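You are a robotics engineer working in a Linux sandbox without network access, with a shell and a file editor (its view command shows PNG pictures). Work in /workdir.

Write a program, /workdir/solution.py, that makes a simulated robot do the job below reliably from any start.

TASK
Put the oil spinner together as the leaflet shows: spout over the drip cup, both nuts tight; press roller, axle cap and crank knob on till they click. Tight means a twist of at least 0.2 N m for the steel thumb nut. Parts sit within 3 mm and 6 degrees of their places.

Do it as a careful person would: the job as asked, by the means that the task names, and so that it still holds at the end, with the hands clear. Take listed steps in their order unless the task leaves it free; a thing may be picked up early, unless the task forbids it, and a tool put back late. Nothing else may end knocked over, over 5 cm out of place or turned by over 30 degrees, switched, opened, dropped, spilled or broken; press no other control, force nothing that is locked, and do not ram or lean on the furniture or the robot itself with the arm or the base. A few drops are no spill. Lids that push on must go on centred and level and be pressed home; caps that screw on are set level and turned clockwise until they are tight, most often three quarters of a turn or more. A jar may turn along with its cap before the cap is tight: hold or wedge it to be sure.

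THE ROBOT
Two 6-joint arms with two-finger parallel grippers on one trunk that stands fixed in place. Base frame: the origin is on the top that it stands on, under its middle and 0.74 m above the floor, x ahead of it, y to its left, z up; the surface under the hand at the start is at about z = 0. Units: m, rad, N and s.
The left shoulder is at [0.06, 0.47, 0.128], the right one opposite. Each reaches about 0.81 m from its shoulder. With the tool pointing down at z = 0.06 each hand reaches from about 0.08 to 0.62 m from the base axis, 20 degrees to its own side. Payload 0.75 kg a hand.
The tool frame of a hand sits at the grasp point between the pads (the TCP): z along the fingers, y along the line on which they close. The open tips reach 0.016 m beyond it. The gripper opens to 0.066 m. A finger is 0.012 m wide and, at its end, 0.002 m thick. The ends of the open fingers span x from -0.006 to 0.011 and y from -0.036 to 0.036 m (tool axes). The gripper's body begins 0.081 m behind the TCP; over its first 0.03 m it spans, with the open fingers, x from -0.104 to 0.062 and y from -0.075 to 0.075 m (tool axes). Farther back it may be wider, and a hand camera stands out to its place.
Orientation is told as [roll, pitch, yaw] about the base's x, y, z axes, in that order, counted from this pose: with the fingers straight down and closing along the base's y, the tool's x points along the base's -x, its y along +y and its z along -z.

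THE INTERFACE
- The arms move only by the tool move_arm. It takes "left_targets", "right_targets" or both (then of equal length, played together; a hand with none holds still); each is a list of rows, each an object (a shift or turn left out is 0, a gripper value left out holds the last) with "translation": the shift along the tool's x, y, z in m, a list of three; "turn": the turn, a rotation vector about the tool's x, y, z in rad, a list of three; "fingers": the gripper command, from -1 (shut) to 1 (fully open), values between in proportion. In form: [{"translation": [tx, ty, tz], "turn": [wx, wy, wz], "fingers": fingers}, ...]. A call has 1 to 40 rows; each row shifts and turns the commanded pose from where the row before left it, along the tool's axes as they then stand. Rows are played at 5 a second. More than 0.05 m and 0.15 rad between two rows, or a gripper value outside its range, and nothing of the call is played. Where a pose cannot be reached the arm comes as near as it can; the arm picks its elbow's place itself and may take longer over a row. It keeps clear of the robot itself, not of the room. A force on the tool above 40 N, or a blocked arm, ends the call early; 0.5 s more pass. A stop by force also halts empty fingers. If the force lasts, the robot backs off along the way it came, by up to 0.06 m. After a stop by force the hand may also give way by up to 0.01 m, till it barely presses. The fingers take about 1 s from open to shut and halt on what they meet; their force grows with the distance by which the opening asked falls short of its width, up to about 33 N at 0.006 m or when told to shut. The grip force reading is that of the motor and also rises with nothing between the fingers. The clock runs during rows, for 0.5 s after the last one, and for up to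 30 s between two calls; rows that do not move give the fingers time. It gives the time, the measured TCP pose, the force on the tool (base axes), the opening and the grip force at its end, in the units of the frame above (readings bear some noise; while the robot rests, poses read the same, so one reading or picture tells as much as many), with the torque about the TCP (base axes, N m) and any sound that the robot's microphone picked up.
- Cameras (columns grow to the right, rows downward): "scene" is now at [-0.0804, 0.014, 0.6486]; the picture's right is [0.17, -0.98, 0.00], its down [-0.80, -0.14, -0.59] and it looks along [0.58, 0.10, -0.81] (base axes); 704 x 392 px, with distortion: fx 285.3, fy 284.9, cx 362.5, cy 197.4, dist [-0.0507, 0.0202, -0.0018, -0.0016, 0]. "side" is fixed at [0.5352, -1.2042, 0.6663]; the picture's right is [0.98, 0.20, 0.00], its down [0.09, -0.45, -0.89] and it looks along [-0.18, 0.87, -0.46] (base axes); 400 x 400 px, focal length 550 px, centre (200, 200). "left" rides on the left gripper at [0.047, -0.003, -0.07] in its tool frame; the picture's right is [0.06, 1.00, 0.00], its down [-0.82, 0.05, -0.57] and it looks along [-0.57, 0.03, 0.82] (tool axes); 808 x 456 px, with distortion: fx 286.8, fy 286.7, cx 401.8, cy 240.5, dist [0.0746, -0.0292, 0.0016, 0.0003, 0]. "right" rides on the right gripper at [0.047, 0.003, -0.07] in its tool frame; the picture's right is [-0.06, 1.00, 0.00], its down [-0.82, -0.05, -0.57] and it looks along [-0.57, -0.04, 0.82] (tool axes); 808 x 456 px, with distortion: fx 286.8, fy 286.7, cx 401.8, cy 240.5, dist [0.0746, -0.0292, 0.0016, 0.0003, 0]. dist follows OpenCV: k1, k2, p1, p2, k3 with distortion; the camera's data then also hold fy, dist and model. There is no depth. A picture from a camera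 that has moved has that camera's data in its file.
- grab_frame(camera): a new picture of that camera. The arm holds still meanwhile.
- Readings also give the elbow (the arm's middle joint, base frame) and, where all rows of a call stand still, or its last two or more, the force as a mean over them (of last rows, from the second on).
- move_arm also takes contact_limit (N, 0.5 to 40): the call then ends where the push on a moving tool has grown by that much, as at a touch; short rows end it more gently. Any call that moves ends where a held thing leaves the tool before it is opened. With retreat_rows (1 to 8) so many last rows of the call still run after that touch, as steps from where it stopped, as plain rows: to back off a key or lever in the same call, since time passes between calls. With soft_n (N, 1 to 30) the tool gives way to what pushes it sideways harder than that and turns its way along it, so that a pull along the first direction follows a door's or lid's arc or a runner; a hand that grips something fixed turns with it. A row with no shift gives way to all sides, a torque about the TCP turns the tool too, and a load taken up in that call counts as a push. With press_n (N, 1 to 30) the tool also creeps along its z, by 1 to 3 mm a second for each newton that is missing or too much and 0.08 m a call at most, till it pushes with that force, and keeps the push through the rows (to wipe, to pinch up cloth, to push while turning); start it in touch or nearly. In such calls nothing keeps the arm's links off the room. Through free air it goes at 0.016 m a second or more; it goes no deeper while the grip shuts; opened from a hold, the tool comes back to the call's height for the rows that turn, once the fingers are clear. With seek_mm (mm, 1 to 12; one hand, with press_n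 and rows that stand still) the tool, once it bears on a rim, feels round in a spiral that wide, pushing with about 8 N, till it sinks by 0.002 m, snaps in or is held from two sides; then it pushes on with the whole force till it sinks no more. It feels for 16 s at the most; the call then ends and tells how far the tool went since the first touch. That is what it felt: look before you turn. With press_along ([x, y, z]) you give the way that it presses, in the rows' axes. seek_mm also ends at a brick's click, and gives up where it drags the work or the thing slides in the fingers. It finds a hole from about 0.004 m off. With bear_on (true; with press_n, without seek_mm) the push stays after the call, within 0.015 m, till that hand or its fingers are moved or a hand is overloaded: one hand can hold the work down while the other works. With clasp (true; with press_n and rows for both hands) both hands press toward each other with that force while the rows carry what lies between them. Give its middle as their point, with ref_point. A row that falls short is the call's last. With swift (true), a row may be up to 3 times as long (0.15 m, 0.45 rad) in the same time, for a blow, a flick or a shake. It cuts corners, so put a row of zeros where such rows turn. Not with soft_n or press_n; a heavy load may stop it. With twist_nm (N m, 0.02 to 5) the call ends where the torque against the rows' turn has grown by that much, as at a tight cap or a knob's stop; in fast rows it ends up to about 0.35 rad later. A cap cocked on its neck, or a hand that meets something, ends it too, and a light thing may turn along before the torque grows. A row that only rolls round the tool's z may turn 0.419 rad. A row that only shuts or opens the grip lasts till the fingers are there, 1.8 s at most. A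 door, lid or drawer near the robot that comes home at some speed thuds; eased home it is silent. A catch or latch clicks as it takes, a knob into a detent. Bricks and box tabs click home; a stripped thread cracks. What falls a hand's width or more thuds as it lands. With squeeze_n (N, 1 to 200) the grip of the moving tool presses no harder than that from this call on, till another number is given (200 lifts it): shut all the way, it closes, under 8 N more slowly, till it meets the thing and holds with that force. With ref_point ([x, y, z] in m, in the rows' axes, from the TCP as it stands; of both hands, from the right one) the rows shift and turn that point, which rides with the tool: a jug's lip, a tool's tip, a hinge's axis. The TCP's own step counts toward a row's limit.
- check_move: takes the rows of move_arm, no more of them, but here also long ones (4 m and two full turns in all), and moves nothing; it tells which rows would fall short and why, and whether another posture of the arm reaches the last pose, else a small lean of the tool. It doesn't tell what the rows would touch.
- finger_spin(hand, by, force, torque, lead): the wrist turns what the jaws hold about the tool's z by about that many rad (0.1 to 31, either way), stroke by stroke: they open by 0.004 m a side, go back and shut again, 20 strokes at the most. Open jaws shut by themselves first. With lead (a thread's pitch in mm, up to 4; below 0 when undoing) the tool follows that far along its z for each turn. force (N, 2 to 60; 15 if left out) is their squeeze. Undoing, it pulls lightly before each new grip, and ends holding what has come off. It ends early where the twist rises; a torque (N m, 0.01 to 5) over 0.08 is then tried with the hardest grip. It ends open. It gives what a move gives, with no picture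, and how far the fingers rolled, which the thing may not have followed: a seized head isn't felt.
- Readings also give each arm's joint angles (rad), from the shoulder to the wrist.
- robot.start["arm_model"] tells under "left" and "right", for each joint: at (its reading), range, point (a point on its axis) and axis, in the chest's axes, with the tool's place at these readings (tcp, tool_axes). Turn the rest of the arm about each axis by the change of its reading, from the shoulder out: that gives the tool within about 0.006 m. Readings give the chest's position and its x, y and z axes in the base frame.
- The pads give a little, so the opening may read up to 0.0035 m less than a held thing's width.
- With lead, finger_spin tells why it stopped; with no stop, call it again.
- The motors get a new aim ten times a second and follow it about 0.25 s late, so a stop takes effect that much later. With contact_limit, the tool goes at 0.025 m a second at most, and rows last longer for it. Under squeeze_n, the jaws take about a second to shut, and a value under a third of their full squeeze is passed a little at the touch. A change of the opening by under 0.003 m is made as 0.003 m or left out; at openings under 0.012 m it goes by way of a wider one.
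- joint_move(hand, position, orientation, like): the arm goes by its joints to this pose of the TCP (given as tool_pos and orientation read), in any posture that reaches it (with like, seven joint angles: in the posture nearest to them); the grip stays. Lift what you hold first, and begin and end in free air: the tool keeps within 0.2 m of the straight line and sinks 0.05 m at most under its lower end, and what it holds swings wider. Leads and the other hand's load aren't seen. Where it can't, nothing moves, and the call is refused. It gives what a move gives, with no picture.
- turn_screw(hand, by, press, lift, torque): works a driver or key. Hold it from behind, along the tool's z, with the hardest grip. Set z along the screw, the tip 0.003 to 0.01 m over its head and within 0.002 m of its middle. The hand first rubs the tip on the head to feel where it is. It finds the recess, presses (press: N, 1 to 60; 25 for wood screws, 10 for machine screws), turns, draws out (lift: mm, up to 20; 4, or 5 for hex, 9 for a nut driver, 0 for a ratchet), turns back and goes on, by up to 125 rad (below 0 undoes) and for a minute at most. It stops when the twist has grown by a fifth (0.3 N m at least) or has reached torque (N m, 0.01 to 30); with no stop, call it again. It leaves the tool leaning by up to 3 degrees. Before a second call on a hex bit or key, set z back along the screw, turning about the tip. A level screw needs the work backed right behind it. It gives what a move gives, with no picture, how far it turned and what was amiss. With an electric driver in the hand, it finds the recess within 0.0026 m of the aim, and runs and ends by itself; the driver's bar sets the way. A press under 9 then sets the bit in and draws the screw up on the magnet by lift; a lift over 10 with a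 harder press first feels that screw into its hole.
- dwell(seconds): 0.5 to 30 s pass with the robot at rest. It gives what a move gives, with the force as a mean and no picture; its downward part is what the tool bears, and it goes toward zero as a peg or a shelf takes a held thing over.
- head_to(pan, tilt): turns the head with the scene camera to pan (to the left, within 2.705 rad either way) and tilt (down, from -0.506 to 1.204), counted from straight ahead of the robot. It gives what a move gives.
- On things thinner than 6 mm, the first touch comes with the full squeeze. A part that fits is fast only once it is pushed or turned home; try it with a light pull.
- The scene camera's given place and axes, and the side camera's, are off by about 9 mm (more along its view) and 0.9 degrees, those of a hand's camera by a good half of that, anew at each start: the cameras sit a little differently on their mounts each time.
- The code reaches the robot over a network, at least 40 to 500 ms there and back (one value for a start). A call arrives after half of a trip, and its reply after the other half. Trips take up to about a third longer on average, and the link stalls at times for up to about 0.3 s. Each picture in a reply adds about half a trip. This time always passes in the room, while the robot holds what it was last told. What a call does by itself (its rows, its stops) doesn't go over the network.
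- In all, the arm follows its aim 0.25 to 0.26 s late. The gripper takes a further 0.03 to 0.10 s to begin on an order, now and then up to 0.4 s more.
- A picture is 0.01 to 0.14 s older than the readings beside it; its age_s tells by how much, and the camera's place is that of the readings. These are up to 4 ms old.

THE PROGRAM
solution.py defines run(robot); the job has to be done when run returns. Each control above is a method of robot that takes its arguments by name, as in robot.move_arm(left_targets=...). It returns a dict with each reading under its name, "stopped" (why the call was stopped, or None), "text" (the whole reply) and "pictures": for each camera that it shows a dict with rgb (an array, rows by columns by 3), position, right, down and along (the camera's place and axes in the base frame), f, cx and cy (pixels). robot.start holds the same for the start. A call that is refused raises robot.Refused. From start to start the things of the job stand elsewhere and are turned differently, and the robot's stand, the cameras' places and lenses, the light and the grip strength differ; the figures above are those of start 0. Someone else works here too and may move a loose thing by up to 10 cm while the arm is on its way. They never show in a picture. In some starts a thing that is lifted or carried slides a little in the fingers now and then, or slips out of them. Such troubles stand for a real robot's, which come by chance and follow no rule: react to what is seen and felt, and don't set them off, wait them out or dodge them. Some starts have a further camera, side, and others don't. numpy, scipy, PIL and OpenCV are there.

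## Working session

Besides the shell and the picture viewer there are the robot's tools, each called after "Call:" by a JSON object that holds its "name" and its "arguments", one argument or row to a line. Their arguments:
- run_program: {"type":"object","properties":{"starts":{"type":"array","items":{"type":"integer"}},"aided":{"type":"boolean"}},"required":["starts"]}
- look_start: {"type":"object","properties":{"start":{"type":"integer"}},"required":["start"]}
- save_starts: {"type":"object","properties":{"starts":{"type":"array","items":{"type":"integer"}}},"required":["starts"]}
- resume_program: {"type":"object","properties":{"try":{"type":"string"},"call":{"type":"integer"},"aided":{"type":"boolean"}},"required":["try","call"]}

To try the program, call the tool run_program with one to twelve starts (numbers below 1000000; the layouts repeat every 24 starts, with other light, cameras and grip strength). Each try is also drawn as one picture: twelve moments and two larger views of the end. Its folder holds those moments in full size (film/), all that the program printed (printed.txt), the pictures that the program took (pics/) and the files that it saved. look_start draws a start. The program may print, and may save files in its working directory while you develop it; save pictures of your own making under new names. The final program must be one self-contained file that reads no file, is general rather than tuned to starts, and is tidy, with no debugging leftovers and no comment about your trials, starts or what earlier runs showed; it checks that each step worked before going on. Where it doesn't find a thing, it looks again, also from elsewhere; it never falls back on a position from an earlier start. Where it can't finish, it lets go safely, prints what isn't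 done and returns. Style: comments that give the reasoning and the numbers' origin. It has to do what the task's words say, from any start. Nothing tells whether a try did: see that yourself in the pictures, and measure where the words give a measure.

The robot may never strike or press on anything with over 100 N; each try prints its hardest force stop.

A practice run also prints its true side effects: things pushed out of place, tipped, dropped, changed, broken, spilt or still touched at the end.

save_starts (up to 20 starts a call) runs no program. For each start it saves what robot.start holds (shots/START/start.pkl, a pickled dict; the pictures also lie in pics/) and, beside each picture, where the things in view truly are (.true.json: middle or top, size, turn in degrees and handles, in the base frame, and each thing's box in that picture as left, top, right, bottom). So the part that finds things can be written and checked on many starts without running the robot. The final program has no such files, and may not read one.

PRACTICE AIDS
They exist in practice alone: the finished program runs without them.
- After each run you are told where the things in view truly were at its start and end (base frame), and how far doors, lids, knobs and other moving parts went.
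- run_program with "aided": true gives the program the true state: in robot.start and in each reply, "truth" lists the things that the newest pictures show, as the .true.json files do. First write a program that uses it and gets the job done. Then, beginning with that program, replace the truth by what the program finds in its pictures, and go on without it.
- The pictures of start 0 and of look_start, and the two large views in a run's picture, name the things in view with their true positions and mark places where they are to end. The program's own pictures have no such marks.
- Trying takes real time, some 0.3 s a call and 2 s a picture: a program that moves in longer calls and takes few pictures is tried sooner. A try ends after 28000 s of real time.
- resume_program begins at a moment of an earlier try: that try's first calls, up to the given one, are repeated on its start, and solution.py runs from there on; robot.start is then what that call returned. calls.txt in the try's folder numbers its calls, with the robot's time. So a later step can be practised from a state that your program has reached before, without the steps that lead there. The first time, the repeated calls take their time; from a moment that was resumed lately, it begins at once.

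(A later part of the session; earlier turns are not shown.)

View /tmp/a.png

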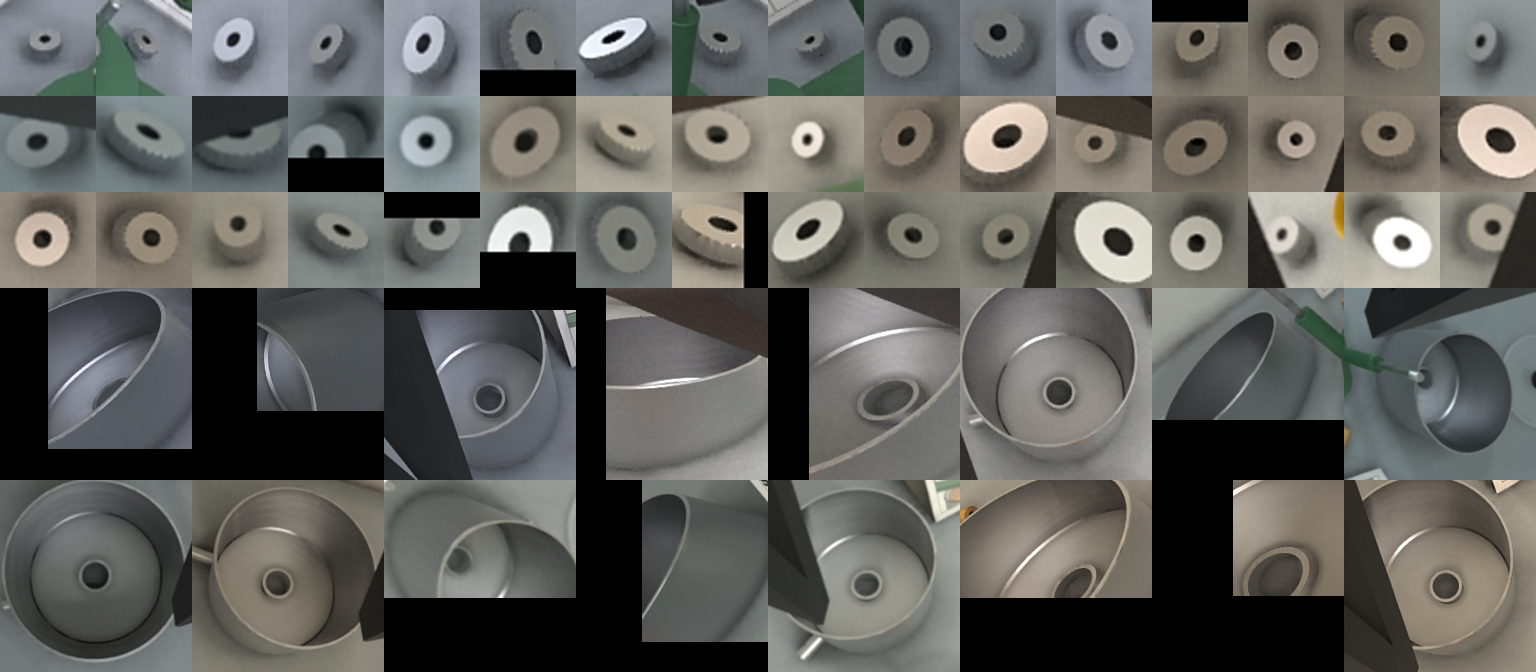

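```bash
cd /workdir && ls -la . src dev runs && wc -l src/* dev/* && cat build.py && cat src/a_head.py src/b_shapes.py
```

```text
.:
total 100
drwxr-xr-x  8 agent agent  4096 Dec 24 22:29 .
drwxr-xr-x 22 root  root   4096 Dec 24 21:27 ..
-rw-r--r--  1 agent agent   290 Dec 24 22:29 build.py
drwxr-xr-x  2 agent agent  4096 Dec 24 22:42 dev
drwxr-xr-x  2 agent agent  4096 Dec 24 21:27 pics
drwxr-xr-x 20 agent agent  4096 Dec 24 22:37 runs
drwxr-xr-x 14 agent agent  4096 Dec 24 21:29 shots
-rw-r--r--  1 agent agent 60763 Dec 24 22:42 solution.py
drwxr-xr-x  2 agent agent  4096 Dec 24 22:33 src
drwxr-xr-x  3 agent agent  4096 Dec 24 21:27 start0

dev:
total 108
drwxr-xr-x 2 agent agent 4096 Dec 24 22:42 .
drwxr-xr-x 8 agent agent 4096 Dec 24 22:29 ..
-rw-r--r-- 1 agent agent 1832 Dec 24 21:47 armfit.py
-rw-r--r-- 1 agent agent  715 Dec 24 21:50 armfit2.py
-rw-r--r-- 1 agent agent 1911 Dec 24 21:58 armfit3.py
-rw-r--r-- 1 agent agent 3081 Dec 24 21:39 ba0.py
-rw-r--r-- 1 agent agent 1398 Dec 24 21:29 base0.py
-rw-r--r-- 1 agent agent 2188 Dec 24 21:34 base1.py
-rw-r--r-- 1 agent agent 1108 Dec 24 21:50 fing.py
-rw-r--r-- 1 agent agent 2723 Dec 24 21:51 fing2.py
-rw-r--r-- 1 agent agent 1431 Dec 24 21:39 fitbase.py
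-rw-r--r-- 1 agent agent 1524 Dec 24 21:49 fitbase2.py
-rw-r--r-- 1 agent agent  613 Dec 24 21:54 hyst.py
-rw-r--r-- 1 agent agent 1172 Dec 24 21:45 kin.py
-rw-r--r-- 1 agent agent  601 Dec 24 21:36 mont.py
-rw-r--r-- 1 agent agent 3591 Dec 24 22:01 parts0.py
-rw-r--r-- 1 agent agent 2628 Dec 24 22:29 plantest.py
-rw-r--r-- 1 agent agent  703 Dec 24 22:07 plotsteps.py
-rw-r--r-- 1 agent agent 4895 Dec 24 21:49 shape.py
-rw-r--r-- 1 agent agent  500 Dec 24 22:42 sweeps.py
-rw-r--r-- 1 agent agent 3437 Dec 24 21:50 track.py
-rw-r--r-- 1 agent agent  283 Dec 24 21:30 up.py
-rw-r--r-- 1 agent agent 5252 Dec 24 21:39 vis.py
-rw-r--r-- 1 agent agent  976 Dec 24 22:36 z_note.py
-rw-r--r-- 1 agent agent 1880 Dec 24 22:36 z_sweep.py

runs:
total 80
drwxr-xr-x 20 agent agent 4096 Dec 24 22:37 .
drwxr-xr-x  8 agent agent 4096 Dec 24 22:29 ..
drwxr-xr-x  4 agent agent 4096 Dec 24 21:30 002_start0
drwxr-xr-x  4 agent agent 4096 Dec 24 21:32 003_start1
drwxr-xr-x  4 agent agent 4096 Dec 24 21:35 004_start0
drwxr-xr-x  4 agent agent 4096 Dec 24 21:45 005_start0
drwxr-xr-x  4 agent agent 4096 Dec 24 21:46 005_start4
drwxr-xr-x  4 agent agent 4096 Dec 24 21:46 005_start5
drwxr-xr-x  4 agent agent 4096 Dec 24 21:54 006_start0
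drwxr-xr-x  4 agent agent 4096 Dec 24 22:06 007_start4
drwxr-xr-x  4 agent agent 4096 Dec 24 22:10 008_start4
drwxr-xr-x  4 agent agent 4096 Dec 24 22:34 009_start0
drwxr-xr-x  4 agent agent 4096 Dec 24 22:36 010_start0
drwxr-xr-x  4 agent agent 4096 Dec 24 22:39 011_start10
drwxr-xr-x  4 agent agent 4096 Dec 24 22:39 011_start11
drwxr-xr-x  4 agent agent 4096 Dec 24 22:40 011_start3
drwxr-xr-x  4 agent agent 4096 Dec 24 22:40 011_start4
drwxr-xr-x  4 agent agent 4096 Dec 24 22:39 011_start6
drwxr-xr-x  4 agent agent 4096 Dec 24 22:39 011_start7
drwxr-xr-x  4 agent agent 4096 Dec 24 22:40 011_start9

src:
total 76
drwxr-xr-x 2 agent agent  4096 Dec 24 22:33 .
drwxr-xr-x 8 agent agent  4096 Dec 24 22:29 ..
-rw-r--r-- 1 agent agent  3492 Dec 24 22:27 a_head.py
-rw-r--r-- 1 agent agent 11534 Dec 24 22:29 b_shapes.py
-rw-r--r-- 1 agent agent  8701 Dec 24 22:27 c_vision.py
-rw-r--r-- 1 agent agent 11101 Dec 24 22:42 e_arm.py
-rw-r--r-- 1 agent agent 15890 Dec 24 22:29 f_plan.py
-rw-r--r-- 1 agent agent  9069 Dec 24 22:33 g_bench.py
   110 src/a_head.py
   222 src/b_shapes.py
   147 src/c_vision.py
   231 src/e_arm.py
   292 src/f_plan.py
   158 src/g_bench.py
    28 dev/armfit.py
    12 dev/armfit2.py
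    29 dev/armfit3.py
    39 dev/ba0.py
    25 dev/base0.py
    43 dev/base1.py
    16 dev/fing.py
    46 dev/fing2.py
    20 dev/fitbase.py
    19 dev/fitbase2.py
    11 dev/hyst.py
    22 dev/kin.py
    11 dev/mont.py
    37 dev/parts0.py
    41 dev/plantest.py
    11 dev/plotsteps.py
    73 dev/shape.py
    13 dev/sweeps.py
    59 dev/track.py
     7 dev/up.py
    88 dev/vis.py
    18 dev/z_note.py
    35 dev/z_sweep.py
  1863 total
import glob,sys
# build.py [devfile ...]: concatenates src/[a-y]_*.py (+ dev files) into solution.py
parts=[open(f).read() for f in sorted(glob.glob('/workdir/src/[a-y]_*.py'))]+[open(f).read() for f in sys.argv[1:]]
open('/workdir/solution.py','w').write(''.join(parts).rstrip('\n')+'\n')
"""Puts the oil spinner together.

The leaflet's order: bush and cup, drum, basket, lid, two sleeves, bar, two nuts, wheel and roller, cap and knob.

The holes leave about half a millimetre of play, while the arms' readings are off by millimetres and degrees.
So each arm first measures its own errors by looking at the spinner's base from several sides. After that every
part is measured by the hand's camera on the table, in the fingers and in its place, by fitting its outline
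to the picture. A part that one grip cannot take all the way is set down and taken again, by either hand.

Frames are 4 x 4 matrices, in metres; shapes are given in millimetres.
"""
from dataclasses import dataclass, field
from functools import cached_property

import cv2
import numpy as np
from scipy.optimize import least_squares
from scipy.spatial import ConvexHull, cKDTree
from scipy.spatial.transform import Rotation

MM = 1e-3
DEG = np.pi / 180
EYE = np.eye(4)
X, Y, Z = 0, 1, 2


class Mishap(Exception):
    """A step went wrong in a way that looking again and starting it anew may mend."""


# ---------------------------------------------------------------- frames

def frame(turn=np.eye(3), place=(0, 0, 0)):
    result = np.eye(4)
    result[:3, :3], result[:3, 3] = turn, place
    return result


def shift(x=0.0, y=0.0, z=0.0):
    """A shift, or an array of them."""
    place = np.stack(np.broadcast_arrays(x, y, z), -1)
    result = np.tile(EYE, place.shape[:-1] + (1, 1))
    result[..., :3, 3] = place
    return result


def spin(axis, angle):
    """A turn about a coordinate axis, or an array of them."""
    result = np.tile(EYE, np.shape(angle) + (1, 1))
    i, j = (axis + 1) % 3, (axis + 2) % 3
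    result[..., i, i] = result[..., j, j] = np.cos(angle)
    result[..., j, i], result[..., i, j] = np.sin(angle), -np.sin(angle)
    return result


def nudge(step):
    """The frame of a rotation vector followed by a shift (six numbers)."""
    return frame(Rotation.from_rotvec(step[:3]).as_matrix(), step[3:])


def step_of(pose):
    """The inverse of nudge, also for an array of frames."""
    return np.concatenate([Rotation.from_matrix(pose[..., :3, :3]).as_rotvec(), pose[..., :3, 3]], -1)


def inv(pose):
    result = np.zeros_like(pose)
    result[..., :3, :3] = np.swapaxes(pose[..., :3, :3], -1, -2)
    result[..., :3, 3:] = -result[..., :3, :3] @ pose[..., :3, 3:]
    result[..., 3, 3] = 1
    return result


def apply(pose, points):
    """Points (n x 3, or a single one) carried by a frame or by each of an array of frames."""
    points = np.asarray(points, float)
    moved = np.atleast_2d(points) @ np.swapaxes(pose[..., :3, :3], -1, -2) + pose[..., None, :3, 3]
    return moved[..., 0, :] if points.ndim == 1 else moved


def about(point, motion):
    """The motion, given in the room's axes, with its turn centred on the point."""
    return shift(*point) @ motion @ shift(*-np.asarray(point))


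def length(vectors):
    return np.linalg.norm(vectors, axis=-1)


def unit(vectors):
    return vectors / (length(vectors)[..., None] + 1e-12)


def span(low, high, step):
    """Evenly spaced values with both ends, at most one step apart."""
    return np.linspace(low, high, max(int(np.ceil((high - low) / step - 1e-9)), 1) + 1)


def grid(*axes):
    return [values.ravel() for values in np.meshgrid(*axes, indexing="ij")]


def yaw_of(pose):
    return np.arctan2(pose[1, 0], pose[0, 0])


def lean_of(pose):
    return np.arccos(np.clip(pose[2, 2], -1, 1))


# ---------------------------------------------------------------- shapes

def ring(radius, height, count):
    """Points of a level circle and its tangents."""
    angle = np.arange(count) * 2 * np.pi / count
    cos, sin, flat = np.cos(angle), np.sin(angle), np.zeros(count)
    return np.c_[radius * cos, radius * sin, flat + height], np.c_[-sin, cos, flat]


def line(start, end, density):
    """Points of a straight edge and its tangents."""
    count = int(np.clip(length(end - start) * density, 3, 60))
    return np.linspace(start, end, count), np.tile(unit(end - start), (count, 1))


class Tube:
    """An upright cylinder, perhaps bored or tapered.

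    edges names those that show well in pictures: t and b for the outer rims at top and bottom, i and j for
    the bore's, s for the two sides. A rounded rim shows further in, by the bevel.
    """

    def __init__(self, radius, bottom, top, edges="tsb", bore=0.0, foot=None, bevel=0.0, at=(0, 0, 0), turn=EYE):
        self.radius, self.bottom, self.top = radius * MM, bottom * MM, top * MM
        self.bore, self.bevel, self.foot = bore * MM, bevel * MM, (foot or radius) * MM
        self.edges, self.pose = edges, shift(*np.array(at) * MM) @ turn

    def outline(self, eye, density):
        rims = {"t": (self.radius - self.bevel, self.top - self.bevel), "i": (self.bore, self.top),
                "b": (self.foot - self.bevel, self.bottom + self.bevel), "j": (self.bore, self.bottom)}
        found = [ring(radius, height, int(np.clip(2 * np.pi * radius * density, 12, 120)))
                 for key, (radius, height) in rims.items() if key in self.edges]
        level = self.foot + (self.radius - self.foot) * (eye[Z] - self.bottom) / (self.top - self.bottom)
        if "s" in self.edges and abs(level) < length(eye[:2]):
            for side in (-1, 1):
                angle = np.arctan2(eye[Y], eye[X]) + side * np.arccos(level / length(eye[:2]))
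                out = np.array([np.cos(angle), np.sin(angle), 0])
                low, high = self.foot * out + [0, 0, self.bottom], self.radius * out + [0, 0, self.top]
                found.append(line(0.92 * low + 0.08 * high, 0.08 * low + 0.92 * high, density))
        return found

    def hides(self, eye, points):
        slack = 0.25 * MM + 1.2 * self.bevel    # keeps a shape from hiding its own edges
        ray = points - eye
        rise = np.where(abs(ray[:, Z]) < 1e-9, 1e-9, ray[:, Z])
        ends = np.sort([(self.bottom + slack - eye[Z]) / rise, (self.top - slack - eye[Z]) / rise], axis=0)
        first, last = np.maximum(ends[0], 0), np.minimum(ends[1], 1)
        nearest = np.clip(-(ray[:, :2] @ eye[:2]) / (length(ray[:, :2]) ** 2 + 1e-12), first, last)
        at_first, at_last, closest = (length(eye[:2] + t[:, None] * ray[:, :2]) for t in (first, last, nearest))
        in_bore = np.maximum(at_first, at_last) < self.bore + slack if self.bore else False
        return (first < last) & (closest < min(self.radius, self.foot) - slack) & np.logical_not(in_bore)

    def surface(self, step):
        rings = [(np.interp(z, (self.bottom, self.top), (self.foot, self.radius)), z)
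                 for z in span(self.bottom, self.top, step)]
        rings += [(radius, self.top) for radius in span(self.bore, self.radius, step)[:-1]]
        return np.vstack([ring(radius, z, max(int(2 * np.pi * radius / step), 6))[0] for radius, z in rings])


class Slab:
    """A plate with a convex plan, corners anticlockwise. Its edges are used short of the rounded corners."""

    def __init__(self, corners, bottom, top, edges="t", corner=2.0, pose=EYE):
        self.corners, self.bottom, self.top = np.array(corners) * MM, bottom * MM, top * MM
        self.edges, self.corner, self.pose = edges, corner * MM, pose
        self.ahead = unit(np.roll(self.corners, -1, 0) - self.corners)
        out = np.c_[self.ahead[:, Y], -self.ahead[:, X], np.zeros(len(corners))]
        self.normals = np.vstack([out, (0, 0, 1), (0, 0, -1)])
        self.offsets = np.r_[(out[:, :2] * self.corners).sum(1), self.top, -self.bottom]

    def outline(self, eye, density):
        starts = self.corners + self.corner * self.ahead
        ends = np.roll(self.corners, -1, 0) - self.corner * self.ahead
        return [line(np.r_[start, z], np.r_[end, z], density) for start, end in zip(starts, ends)
                for key, z in (("t", self.top), ("b", self.bottom)) if key in self.edges]

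    def hides(self, eye, points):
        rate = (points - eye) @ self.normals.T + 1e-12
        crossing = (self.offsets - 0.3 * MM - self.normals @ eye) / rate
        return np.where(rate < 0, crossing, 0).max(1).clip(0) < np.where(rate > 0, crossing, 1).min(1).clip(None, 1)

    def surface(self, step):
        plan = np.column_stack(grid(*map(span, self.corners.min(0), self.corners.max(0), (step, step))))
        plan = plan[(plan @ self.normals[:-2, :2].T <= self.offsets[:-2] + 1e-6).all(1)]
        return np.vstack([np.c_[plan, np.full(len(plan), z)] for z in (self.bottom, self.top)])


class Wire:
    """A straight edge that hides nothing."""

    pose = EYE

    def __init__(self, start, end):
        self.start, self.end = np.array(start) * MM, np.array(end) * MM

    def outline(self, eye, density):
        return [line(self.start, self.end, density)]

    def hides(self, eye, points):
        return np.zeros(len(points), bool)


class Body:
    """A rigid set of shapes."""

    def __init__(self, *shapes):
        self.shapes = [(shape, shape.pose) for shape in shapes]

    def joined(self, others):
        """This body with others, each given with its frame."""
        result = Body()
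        result.shapes = self.shapes + [(shape, pose @ own) for body, pose in others for shape, own in body.shapes]
        return result

    def outline(self, eye, density):
        """The points of the edges that the eye sees, and their tangents."""
        found = [(apply(pose, points), tangents @ pose[:3, :3].T) for shape, pose in self.shapes
                 for points, tangents in shape.outline(apply(inv(pose), eye), density)]
        points, tangents = (np.vstack(column) for column in zip(*found))
        seen = ~self.hides(eye, points)
        return points[seen], tangents[seen]

    def hides(self, eye, points):
        hidden = np.zeros(len(points), bool)
        for shape, pose in self.shapes:
            back = inv(pose)
            hidden |= shape.hides(apply(back, eye), apply(back, points))
        return hidden

    def surface(self, step):
        return np.vstack([apply(pose, shape.surface(step)) for shape, pose in self.shapes])

    @cached_property
    def cloud(self):
        """Points on the surface, closer together than a finger is wide."""
        return self.surface(7 * MM)


def box(x0, x1, y0, y1):
    return [(x0, y0), (x1, y0), (x1, y1), (x0, y1)]


# ---------------------------------------------------------------- the parts

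# All sizes were measured by fitting these shapes to close pictures of the parts. A part's frame lies under its
# axis as it stands. The base's frame lies under the centre pin, x towards the wheel's side, the cup towards -y.
POST, AXLE, CRANK, CUP_RING = 112.0, 51.4, 29.1, -108.4

BASE = Body(
    Slab([(-40, -141.8), (40, -141.8), (129.6, -50), (129.6, 59.7), (-129.6, 59.7), (-129.6, -50)], 0, 12.6, corner=12),
    Slab(box(-100.4, -43.7, -70.4, -45.7), 14, 14.1),                                   # label
    Tube(24.2, 14, 15.9, "t", at=(0, CUP_RING, 0)),
    Tube(42, 14, 47, ""), Tube(50, 47, 49.5, "t"),                                      # pedestal
    Tube(12.5, 49.5, 63.4, "t"), Tube(4, 63.4, 101, "s"),                               # collar and centre pin
    *[shape for side in (-1, 1) for shape in (
        Tube(8.5, 14, 107.2, "ts", at=(side * POST, 0, 0)),                             # post
        Tube(3.9, 107.2, 168, "s", at=(side * POST, 0, 0)),                             # its stud
        Tube(3.1, 29, 65, "s", at=(side * 10.2, -76.8, 0)))])                           # fork for the spout

# The leaflet leans back from its foot edge (its frame, x away from the robot); its stand ends 193 mm behind.
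LEAFLET = Body(Slab(box(0, 308, -210, 210), -1, 0, pose=spin(Y, -59 * DEG)))
LEAFLET_DEPTH = 193 * MM

UPRIGHT, LYING, UPTURNED = 0.0, 90 * DEG, 180 * DEG
HEADINGS = np.arange(0, 360, 15) * DEG
AT_AXIS = tuple((0, 0, heading) for heading in HEADINGS)
AT_DRUM_WALL = tuple((69 * np.cos(a), 69 * np.sin(a), a + side * 90 * DEG) for a in HEADINGS for side in (-1, 1))
ACROSS_BAR = tuple((x, 0, heading) for x in (0, 20, -20) for heading in (0, 180 * DEG))


@dataclass(eq=False)
class Part:
    name: str
    body: Body
    colour: str
    width: float                # mm between the pads
    floor: float                # mm above the part's foot that the fingertips go down to
    grips: tuple = AT_AXIS      # where in its plan the pads may close (mm), and the hand's heading there
    is_round: bool = True       # whether its turn about its own axis is of no account
    rests: tuple = (UPRIGHT,)   # the leans at which it can lie on the table
    squeeze: float = 200.0      # N; 200 is the gripper's full force
    pad: float = 4.0            # mm along the tool's x at which it is held; the pads' middle unless it has to spin

    @cached_property
    def height(self):
        return self.body.cloud[:, Z].max()

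    @cached_property
    def radius(self):
        return length(self.body.cloud[:, :2]).max()

    def resting(self, lean):
        """The part's frame as it rests with that lean, its middle over the origin."""
        pose = spin(Y, lean) @ shift(z=-self.height / 2)
        return shift(z=-apply(pose, self.body.cloud)[:, Z].min()) @ pose


TUMBLES = (UPRIGHT, LYING, UPTURNED)
SPOUT = Tube(6, 72, 96, "ts", at=(0, 0, 8), turn=spin(X, 90 * DEG))
CRANK_PIN = Tube(3, 11.2, 25, "ts", bevel=0.5, at=(CRANK, 0, 0))

BUSH = Part("bearing bush", Body(Tube(11, 0, 10, "tsbij", 4.45, bevel=0.2)), "white", 22, 2)
CUP = Part("drip cup", Body(Tube(25, 0, 28, "tib", 23.8, foot=20.85)), "yellow", 49, 14, squeeze=8)
DRUM = Part("drum", Body(Tube(70, 0, 80, "tis", 67.9), Tube(16.5, 2, 13.1, "ti", 13.3), SPOUT), "steel", 2, 58,
            grips=AT_DRUM_WALL, is_round=False)
BASKET = Part("basket", Body(Tube(58, 0, 44.6, "tisb", 54.8), Tube(9, 2, 44.6, "ts"),
                             Tube(4, 44.6, 96, "ts", bevel=0.5)), "orange", 8, 72)
LID = Part("lid", Body(Tube(14.8, 9.5, 21, "tisb", 4.95, bevel=0.3)), "black", 29.6, 11.5)
SLEEVE = Part("spacer sleeve", Body(Tube(9, 0, 40, "tsbij", 4.45, bevel=0.2)), "black", 18, 22)
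BAR = Part("bridge bar", Body(Slab(box(-128, 128, -18, 18), 0, 10, "tb", 3),
                              Tube(4, 10, 41, "ts", bevel=0.5, at=(AXLE, 0, 0)),
                              *[Tube(radius, 9.9, 10, "t", at=(x, 0, 0))
                                for x, radius in ((-POST, 4.5), (0, 5.2), (POST, 4.5))]),
           "green", 36, 1.5, grips=ACROSS_BAR, is_round=False)
NUT = Part("thumb nut", Body(Tube(12.6, 4, 14, "tsbi", 4.3), Tube(8, 0, 4, "", 4.3)), "nut", 25.2, 4.5, pad=0)
WHEEL = Part("hand wheel", Body(Tube(40, 2.6, 9.4, "tb"), Tube(37.2, 0, 11.2, "t"), Tube(9.9, 11.2, 22, "tis", 4.43),
                                CRANK_PIN), "red", 19.8, 13, is_round=False)
ROLLER = Part("drive roller", Body(Tube(11, 0, 18, bevel=0.3)), "blue", 22, 5)
CAP = Part("axle cap", Body(Tube(9, 0, 13, bevel=0.6)), "white", 18, 3)
KNOB = Part("crank knob", Body(Tube(9, 0, 36, bevel=0.6)), "tan", 18, 16, rests=(UPRIGHT, LYING))
```

```bash
cd /workdir && cat src/c_vision.py
```

```text
# ---------------------------------------------------------------- pictures

# The outline of a finger as the hand's camera sees it (tool frame, mm, y outwards from the pad), fitted to
# pictures at several openings: its far edge, its tip and its near edge.
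FINGER_EDGES = np.array([[(-3.6, 0.5, 9.3), (-21.2, 5.4, -38.8)],
                         [(9.3, 0.0, 14.8), (3.3, 0.0, 14.75)],
                         [(15.3, 17.7, -21.3), (7.6, 0.5, 17.4)]])

# Brightness and two colour differences.
OPPONENTS = np.float32([[1 / 3, 1, 0.5], [1 / 3, -1, 0.5], [1 / 3, 0, -1]])


def finger_edges(opening, side):
    return (FINGER_EDGES + [0, opening / MM / 2, 0]) * [1, side, 1]


class View:
    """One picture. pose is the camera's frame in the room; a hand's camera also has a mount and fingers in view."""

    def __init__(self, picture, opening=None):
        self.rgb = cv2.GaussianBlur(picture["rgb"].astype(np.float32), (0, 0), 0.7)
        self.tones = np.sqrt(self.rgb + 10) @ OPPONENTS    # the root evens out the grain of dark and light places
        self.size = np.array(self.rgb.shape[1::-1])
        self.focal = np.array([picture["f"], picture.get("fy", picture["f"])])
        self.centre = np.array([picture["cx"], picture["cy"]])
        self.distortion = picture.get("dist", np.zeros(5))
        axes = Rotation.from_matrix(np.column_stack([picture["right"], picture["down"], picture["along"]]))
        self.read = self.pose = frame(axes.as_matrix(), picture["position"])
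        self.opening, self.mount = opening, None

    def project(self, points):
        """Pixels of points in the camera's frame."""
        depth = np.maximum(points[..., Z], MM)
        x, y = np.clip(points[..., X] / depth, -2.2, 2.2), np.clip(points[..., Y] / depth, -1.4, 1.4)
        k1, k2, p1, p2, k3 = self.distortion
        r2 = np.minimum(x * x + y * y, 3.2)    # beyond the picture's corners the polynomial would fold back
        gain = 1 + r2 * (k1 + r2 * (k2 + r2 * k3))
        return self.centre + self.focal * np.stack([x * gain + 2 * p1 * x * y + p2 * (r2 + 2 * x * x),
                                                    y * gain + p1 * (r2 + 2 * y * y) + 2 * p2 * x * y], -1)

    def shows(self, points):
        """Which points (camera's frame) lie within the picture and not behind the fingers."""
        pixels = self.project(points)
        seen = (points[..., Z] > 0.02) & (pixels > 5).all(-1) & (pixels < self.size - 6).all(-1)
        if self.mount is not None:
            rays = unit(points @ self.mount[:3, :3].T)
            for side in (-1, 1):
                edges = finger_edges(self.opening, side) * MM - self.mount[:3, 3]
                normals = unit(np.cross(edges[:, 0], edges[:, 1]))
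                normals *= np.sign(normals @ edges[[2, 0, 0], [0, 1, 1]].T).diagonal()[:, None]
                seen &= (rays @ normals.T < -0.012).any(-1)    # 0.012 rad is some three pixels
            # The fingers' roots come into view from the sides as they shut.
            wide = (self.opening / 2 + 7 * MM) / (19 * MM)
            seen &= (rays[..., X] > -0.42 * rays[..., Z]) | (abs(rays[..., Y]) < wide * rays[..., Z])
        return seen

    def sample(self, image, pixels):
        flat = pixels.reshape(-1, 2).astype(np.float32)
        padded = np.resize(flat, (len(flat) // 1024 + 1, 1024, 2))    # remap takes 32767 rows or columns at most
        values = cv2.remap(image, padded, None, cv2.INTER_LINEAR, borderMode=cv2.BORDER_REPLICATE)
        return values.reshape((-1,) + image.shape[2:])[:len(flat)].reshape(pixels.shape[:-1] + image.shape[2:])

    def outline(self, body, pose, others=None):
        """The body's edges that show: points (room), their pixels and the edges' normals in the picture."""
        eye = self.pose[:3, 3]
        density = 0.4 * self.focal[0] / max(length(eye - pose[:3, 3]), 0.08)    # a point every 2.5 pixels
        points, tangents = body.outline(apply(inv(pose), eye), density)
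        points, tangents = apply(pose, points), tangents @ pose[:3, :3].T
        back = inv(self.pose)
        seen = self.shows(apply(back, points))
        if others is not None:
            seen[seen] = ~others.hides(eye, points[seen])
        pixels = self.project(apply(back, points[seen]))
        along = unit(self.project(apply(back, points[seen] + 1e-4 * tangents[seen])) - pixels)
        return points[seen], pixels, np.c_[along[:, Y], -along[:, X]]

    def edges_near(self, pixels, normals, reach):
        """How far along each normal the likeliest edge lies (pixels), and how strong it is (0 to 1)."""
        steps = np.arange(-reach - 1, reach + 1.01, 0.5)
        across = pixels[:, None] + steps[:, None] * normals[:, None]
        along = np.c_[-normals[:, Y], normals[:, X]][:, None]
        profile = sum(self.sample(self.tones, across + k * along) for k in (-1, 0, 1)) / 3
        slope = length(profile[:, 4:] - profile[:, :-4])
        before, here, after, steps = slope[:, :-2], slope[:, 1:-1], slope[:, 2:], steps[3:-3]
        peak = (here > before) & (here >= after) & (here > 0.25)    # the grain stays under 0.25
        merit = peak * np.sqrt(np.minimum(here, 2.5)) * np.exp(-0.5 * (steps / (0.6 * reach)) ** 2)
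        best = np.arange(len(pixels)), merit.argmax(1)
        summit = 0.25 * (before - after)[best] / np.minimum((before + after - 2 * here)[best], -1e-6)
        return np.where(peak[best], steps[best[1]] + summit, 0), peak[best] * np.minimum(here[best] / 1.5, 1)

    def best_motion(self, body, pose, motions, others=None, image=None, blur=1.0):
        """The pose after that one of the motions (room) which brings the body's outline onto the most contrast."""
        points, _, normals = self.outline(body, pose, others)
        if len(points) < 6:
            return pose
        keep = slice(None, None, len(points) // 200 + 1)
        points, offset = points[keep], 1.5 * blur * normals[keep]
        image = cv2.GaussianBlur(self.tones if image is None else image, (0, 0), blur)
        merit = []
        for some in np.array_split(motions, len(motions) // 1000 + 1):
            pixels = self.project(apply(inv(self.pose) @ some, points))
            change = self.sample(image, pixels + offset) - self.sample(image, pixels - offset)
            merit.append(np.minimum(length(change.reshape(change.shape[:2] + (-1,))), 1.5).mean(1))
        return motions[np.concatenate(merit).argmax()] @ pose


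@dataclass
class Fit:
    pose: np.ndarray
    support: float        # the share of the outline that lies on an edge of the picture
    count: int            # the points of the outline that show
    weight: np.ndarray    # 6 x 6, how firmly the picture holds the pose (inverse covariance)


def fit(views, body, pose, spread, others=None, reach=6, expected=None, pivot=None):
    """Moves the body until its outline lies on the edges in the pictures.

    spread (three turns in degrees, three shifts in mm, in the pivot's frame) tells how far it may be from the
    expected pose; reach is how many pixels its outline may be off at first.
    """
    expected = pose if expected is None else expected
    pivot = shift(*expected[:3, 3]) if pivot is None else pivot
    prior = np.diag(1 / (np.array(spread) * np.repeat([DEG, MM], 3)) ** 2)
    for reach in [r for r in (12, 9, 6, 4) if r <= reach] + [3, 2, 2]:
        rates, gaps, strengths = [], [], []
        for view in views:
            points, pixels, normals = view.outline(body, pose, others)
            gap, strength = view.edges_near(pixels, normals, reach)
            seen = inv(view.pose)
            pull = np.column_stack([((view.project(apply(seen, points + 1e-5 * axis)) - pixels) * normals).sum(1)
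                                    for axis in pivot[:3, :3].T]) / 1e-5
            rates.append(np.c_[np.cross(apply(inv(pivot), points), pull), pull])
            gaps.append(gap)
            strengths.append(strength)
        rate, gap, strength = np.vstack(rates), np.concatenate(gaps), np.concatenate(strengths)
        if len(gap) < 6:
            return Fit(expected, 0.0, 0, np.zeros((6, 6)))
        strayed, step = step_of(inv(pivot) @ pose @ inv(expected) @ pivot), np.zeros(6)
        for _ in range(5):
            # Points on another edge count for little; neighbours err alike, so each is trusted to a pixel only.
            trust = strength / (1 + ((gap - rate @ step) / (0.17 * reach)) ** 2)
            weight = rate.T @ (trust[:, None] * rate)
            step = np.linalg.solve(weight + prior, rate.T @ (trust * gap) - prior @ strayed)
        pose = pivot @ nudge(step) @ inv(pivot) @ pose
    return Fit(pose, np.mean((abs(gap - rate @ step) < 0.7) & (strength > 0)), len(gap), weight)
```

```bash
cd /workdir && cat src/e_arm.py
```

```text
# ---------------------------------------------------------------- the arms

# Link lengths from robot.start["arm_model"]. The joint angles used here are zero with the arm stretched out
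# level; the limits are the model's, a little narrowed.
UPPER_ARM, FOREARM, HAND = 0.3059, 0.3, 0.1998
FLANGE = spin(Y, 90 * DEG)
LOWEST = np.array([-2.9, -3.1, 0.0, -2.0, 0.25, -2.9])
HIGHEST = np.array([2.9, -0.25, 2.8, 2.0, 2.1, 2.9])
STRETCH = 0.595                 # shoulder to wrist; at the full 0.606 the elbow would have no control left
DOWNWARD = spin(Y, 180 * DEG)   # the tool at orientation zero
FULL_OPENING = 66 * MM

# A joint comes to rest short of its aim: by its friction, either way, and by its sag. Both were measured over
# many moves, in degrees, as a constant and a share for each N m that the arm's own weight puts on the joint.
FRICTION = np.array([[0.16, 0.53, 0.44, 0.1, 0.22, 0.14], [0, 0.08, 0, 0, 0, 0]]) * DEG
SAG = np.array([[0, 0.18, 0.41, 0, 0, 0], [0, 0.15, 0, 0.66, 0.28, 0]]) * DEG


def links(angles):
    """The frames of elbow, wrist and tool, from the shoulder."""
    q = np.moveaxis(angles, -1, 0)
    elbow = spin(Z, q[0]) @ spin(Y, q[1]) @ shift(UPPER_ARM)
    wrist = elbow @ spin(Y, q[2]) @ shift(FOREARM)
    return elbow, wrist, wrist @ spin(X, q[3]) @ spin(Y, q[4]) @ spin(X, q[5]) @ shift(HAND) @ FLANGE


def angles_for(tool):
    """Joint angles, elbow up, for tool frames given from the shoulder, and the stretch that they take."""
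    wrist = tool[..., :3, 3] - HAND * tool[..., :3, Z]
    stretch = length(wrist)
    far = np.clip(stretch, 0.02, UPPER_ARM + FOREARM - 1e-6)
    swing = np.arctan2(wrist[..., Y], wrist[..., X])
    lift = -np.arcsin(wrist[..., Z] / stretch) - np.arccos((UPPER_ARM**2 + far**2 - FOREARM**2) / (2 * UPPER_ARM * far))
    bend = np.arccos((far**2 - UPPER_ARM**2 - FOREARM**2) / (2 * UPPER_ARM * FOREARM))
    rest = spin(Y, -lift - bend) @ spin(Z, -swing) @ tool @ FLANGE.T
    return np.stack([swing, lift, bend, np.arctan2(rest[..., 1, 0], -rest[..., 2, 0]),
                     np.arccos(np.clip(rest[..., 0, 0], -1, 1)), np.arctan2(rest[..., 0, 1], rest[..., 0, 2])], -1), stretch


def burden(angles):
    """The moments (N m) of the arm's weight that matter, taking 8, 9 and 9 N for upper arm, forearm and hand."""
    elbow, wrist, tool = links(angles)
    hand = 9 * 0.4 * (tool - wrist)[..., :3, 3]
    arm = 8.5 * elbow[..., :3, 3] + 13.5 * wrist[..., :3, 3] + hand
    axes = (elbow[..., :3, Y], wrist[..., :3, X], (wrist @ spin(X, angles[..., 3]))[..., :3, Y])
    result = np.zeros(angles.shape)
    for joint, axis, lever in zip((1, 3, 4), axes, (arm, hand, hand)):
        result[..., joint] = axis[..., Y] * lever[..., X] - axis[..., X] * lever[..., Y]
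    return result


def eased(count):
    """Shares of a way for so many rows, starting and ending gently."""
    speed = np.minimum(np.minimum(np.arange(count), np.arange(count)[::-1]) + 0.5, 2.0)
    return np.cumsum(speed) / speed.sum()


def rows_for(way, turn, pace):
    """How many eased rows a move of that length and turn takes at this share of the greatest speed."""
    return int(np.ceil(max(way / 0.04, turn / 0.12) / pace + 1.5))


class Link:
    """The line to the robot, with its latest readings."""

    def __init__(self, robot):
        self.robot, self.reply = robot, robot.start

    def call(self, control, **arguments):
        self.reply = getattr(self.robot, control)(**arguments)
        return self.reply

    def picture(self, camera):
        return self.robot.grab_frame(camera=camera)["pictures"][camera]


class Arm:
    """One arm. angles are the joints as read; pose is where the tool truly is, given the measured errors."""

    def __init__(self, link, side):
        self.link, self.side = link, side
        start = link.robot.start
        self.shoulder = shift(*np.add(start["chest position"], start["arm_model"][side]["point"][1]))
        self.read_mount = inv(self.read_pose) @ View(start["pictures"][side]).read
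        self.set_errors(np.zeros(18))
        self.aim = self.read_pose       # the commanded pose, from which the rows count
        self.bias = np.zeros(6)         # what the friction model leaves unexplained, such as a load's sag
        self.moves = 0                  # free moves since the load last changed
        self.held = None

    def set_errors(self, errors):
        """The errors of the shoulder's frame, of the six joints' zeros and of the camera's mount."""
        self.errors, self.zeros = errors, errors[6:12]
        self.root, self.mount = self.shoulder @ nudge(errors[:6]), self.read_mount @ nudge(errors[12:])

    def reading(self, name):
        return self.link.reply[f"{self.side}_{name}"]

    @property
    def read_pose(self):
        return frame(Rotation.from_euler("xyz", self.reading("orientation")).as_matrix(),
                     self.reading("tool_pos")) @ DOWNWARD

    @property
    def angles(self):
        return angles_for(inv(self.shoulder) @ self.read_pose)[0]

    @property
    def pose(self):
        return self.pose_at(self.angles)

    @property
    def opening(self):
        return self.reading("grip_width")

    def pose_at(self, angles):
        return self.root @ links(angles + self.zeros)[2]

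    def solve(self, poses):
        """The joint angles for true poses, and the spare reach (m), which is negative where there are none."""
        angles, stretch = angles_for(inv(self.root) @ poses)
        angles = angles - self.zeros
        return angles, np.where(((angles > LOWEST) & (angles < HIGHEST)).all(-1), STRETCH - stretch, -1.0)

    def look(self):
        view = View(self.link.picture(self.side), self.opening)
        view.angles = angles_for(inv(self.shoulder) @ view.read @ inv(self.read_mount))[0]
        self.place_view(view)
        return view

    def place_view(self, view):
        view.mount, view.tool = self.mount, self.pose_at(view.angles)
        view.pose = view.tool @ self.mount

    def take_aim(self):
        """Makes the commanded pose a known one; only in free air."""
        self.aim = self.read_pose
        self.link.call("joint_move", hand=self.side, position=list(self.reading("tool_pos")),
                       orientation=list(self.reading("orientation")))

    def send(self, aims, opening=None, rest=1, **options):
        """Plays rows through the commanded poses, then holds still for some rows."""
        rows = []
        for aim in aims:
            step = step_of(inv(self.aim) @ aim)
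            count = int(max(length(step[:3]) / 0.145, length(step[3:]) / 0.048)) + 1    # a row's limits
            for k in range(count):
                row = step_of(inv(nudge(step * k / count)) @ nudge(step * (k + 1) / count))
                rows.append({"translation": row[3:].tolist(), "turn": row[:3].tolist()})
            self.aim = aim
        rows += [{"translation": [0.0, 0.0, 0.0]} for _ in range(rest)]
        if opening is not None:
            rows[0]["fingers"] = float(np.clip(2 * opening / FULL_OPENING - 1, -1, 1))
        for first in range(0, len(rows), 40):
            reply = self.link.call("move_arm", **{f"{self.side}_targets": rows[first:first + 40]}, **options)
            if reply["stopped"]:
                self.aim = self.read_pose
                break
        return reply

    def lead(self, angles, way):
        """The aim's lead over joints that move forward (way 1) or back (-1), or that are to stay put (0)."""
        moments = burden(angles)
        return way * (FRICTION[0] + FRICTION[1] * moments) - SAG[0] - SAG[1] * moments + self.bias

    def drive(self, path, free=True, **options):
        """Moves the joints through the rows of the path. Only moves in free air teach about friction."""
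        path = np.atleast_2d(path)
        steps = np.diff(np.vstack([self.angles, path]), axis=0)
        way = np.sign(steps) * (abs(steps) > 1e-5)
        for k in range(1, len(way)):
            way[k] = np.where(way[k] == 0, way[k - 1], way[k])
        reply = self.send(self.shoulder @ links(path + self.lead(path, way))[2], **options)
        if reply["stopped"]:
            if free:
                raise Mishap(reply["stopped"])
        elif free:
            # Each call's aim is off by about a millimetre at random, so a miss is believed only in part.
            self.bias += max(1 / (self.moves + 1.5), 0.25) * abs(way[-1]) * np.clip(path[-1] - self.angles, -DEG, DEG)
            self.moves += 1
        return reply

    def swept(self, stations, pace=1.0):
        """The rows of a path that runs straight, in joint angles, from station to station."""
        rows = []
        for start, end in zip(stations, stations[1:]):
            poses = self.pose_at(np.linspace(start, end, 9))
            steps = step_of(inv(poses[:-1]) @ poses[1:])
            count = rows_for(length(steps[:, 3:]).sum(), length(steps[:, :3]).sum(), pace)
            rows.append(start + eased(count)[:, None] * (end - start))
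        return np.vstack(rows)

    def straight(self, goal, pace=0.5, start=None):
        """The rows of a path on which the tool runs straight to the goal."""
        start = self.pose if start is None else start
        step = step_of(inv(start) @ goal)
        shares = eased(rows_for(length(step[3:]), length(step[:3]), pace))
        return self.solve(np.array([start @ nudge(share * step) for share in shares]))[0]

    def glide(self, goal, pace=0.5, **options):
        return self.drive(self.straight(goal, pace), **options)

    def rates(self, point):
        """How the tool turns and how a point of it (room) moves with each joint: 6 x 6."""
        moved = self.pose_at(self.angles + 1e-5 * np.eye(6)) @ inv(self.pose)
        return step_of(shift(*-point) @ moved @ shift(*point)).T / 1e-5

    def settle(self, goal, point, tolerance=0.5 * MM, turn=2 * DEG):
        """Brings a point of the tool (its frame) to its place in the goal pose; gives the sideways miss.

        Turning the shoulder or the elbow back means crossing up to 20 mm of slack, so the last millimetres are
        made with the swing and the wrist, at the price of a fraction of a degree in lean.
        """
        allowed = np.array([0.8 * DEG, 0.8 * DEG, turn, tolerance, tolerance, 2 * MM])
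        for attempt in range(7):
            here = apply(self.pose, point)
            miss = step_of(shift(*-here) @ goal @ inv(self.pose) @ shift(*here))
            if attempt == 6 or (length(miss[3:5]) < tolerance and (abs(miss) < allowed).all()):
                return length(miss[3:5])
            rates = self.rates(here) / allowed[:, None]
            for joints in ([0, 4], [0, 4, 5], [0, 3, 4, 5], [0, 1, 3, 4, 5], [0, 1, 2, 3, 4, 5]):
                step = np.zeros(6)
                step[joints] = np.linalg.lstsq(rates[:, joints], miss / allowed, rcond=None)[0]
                if abs(rates @ step - miss / allowed).max() < 0.85:
                    break
            self.drive(self.angles + np.where(abs(step) > 0.02 * DEG, step, 0))

    def grip(self, opening, **options):
        return self.send([], opening, **options)
```

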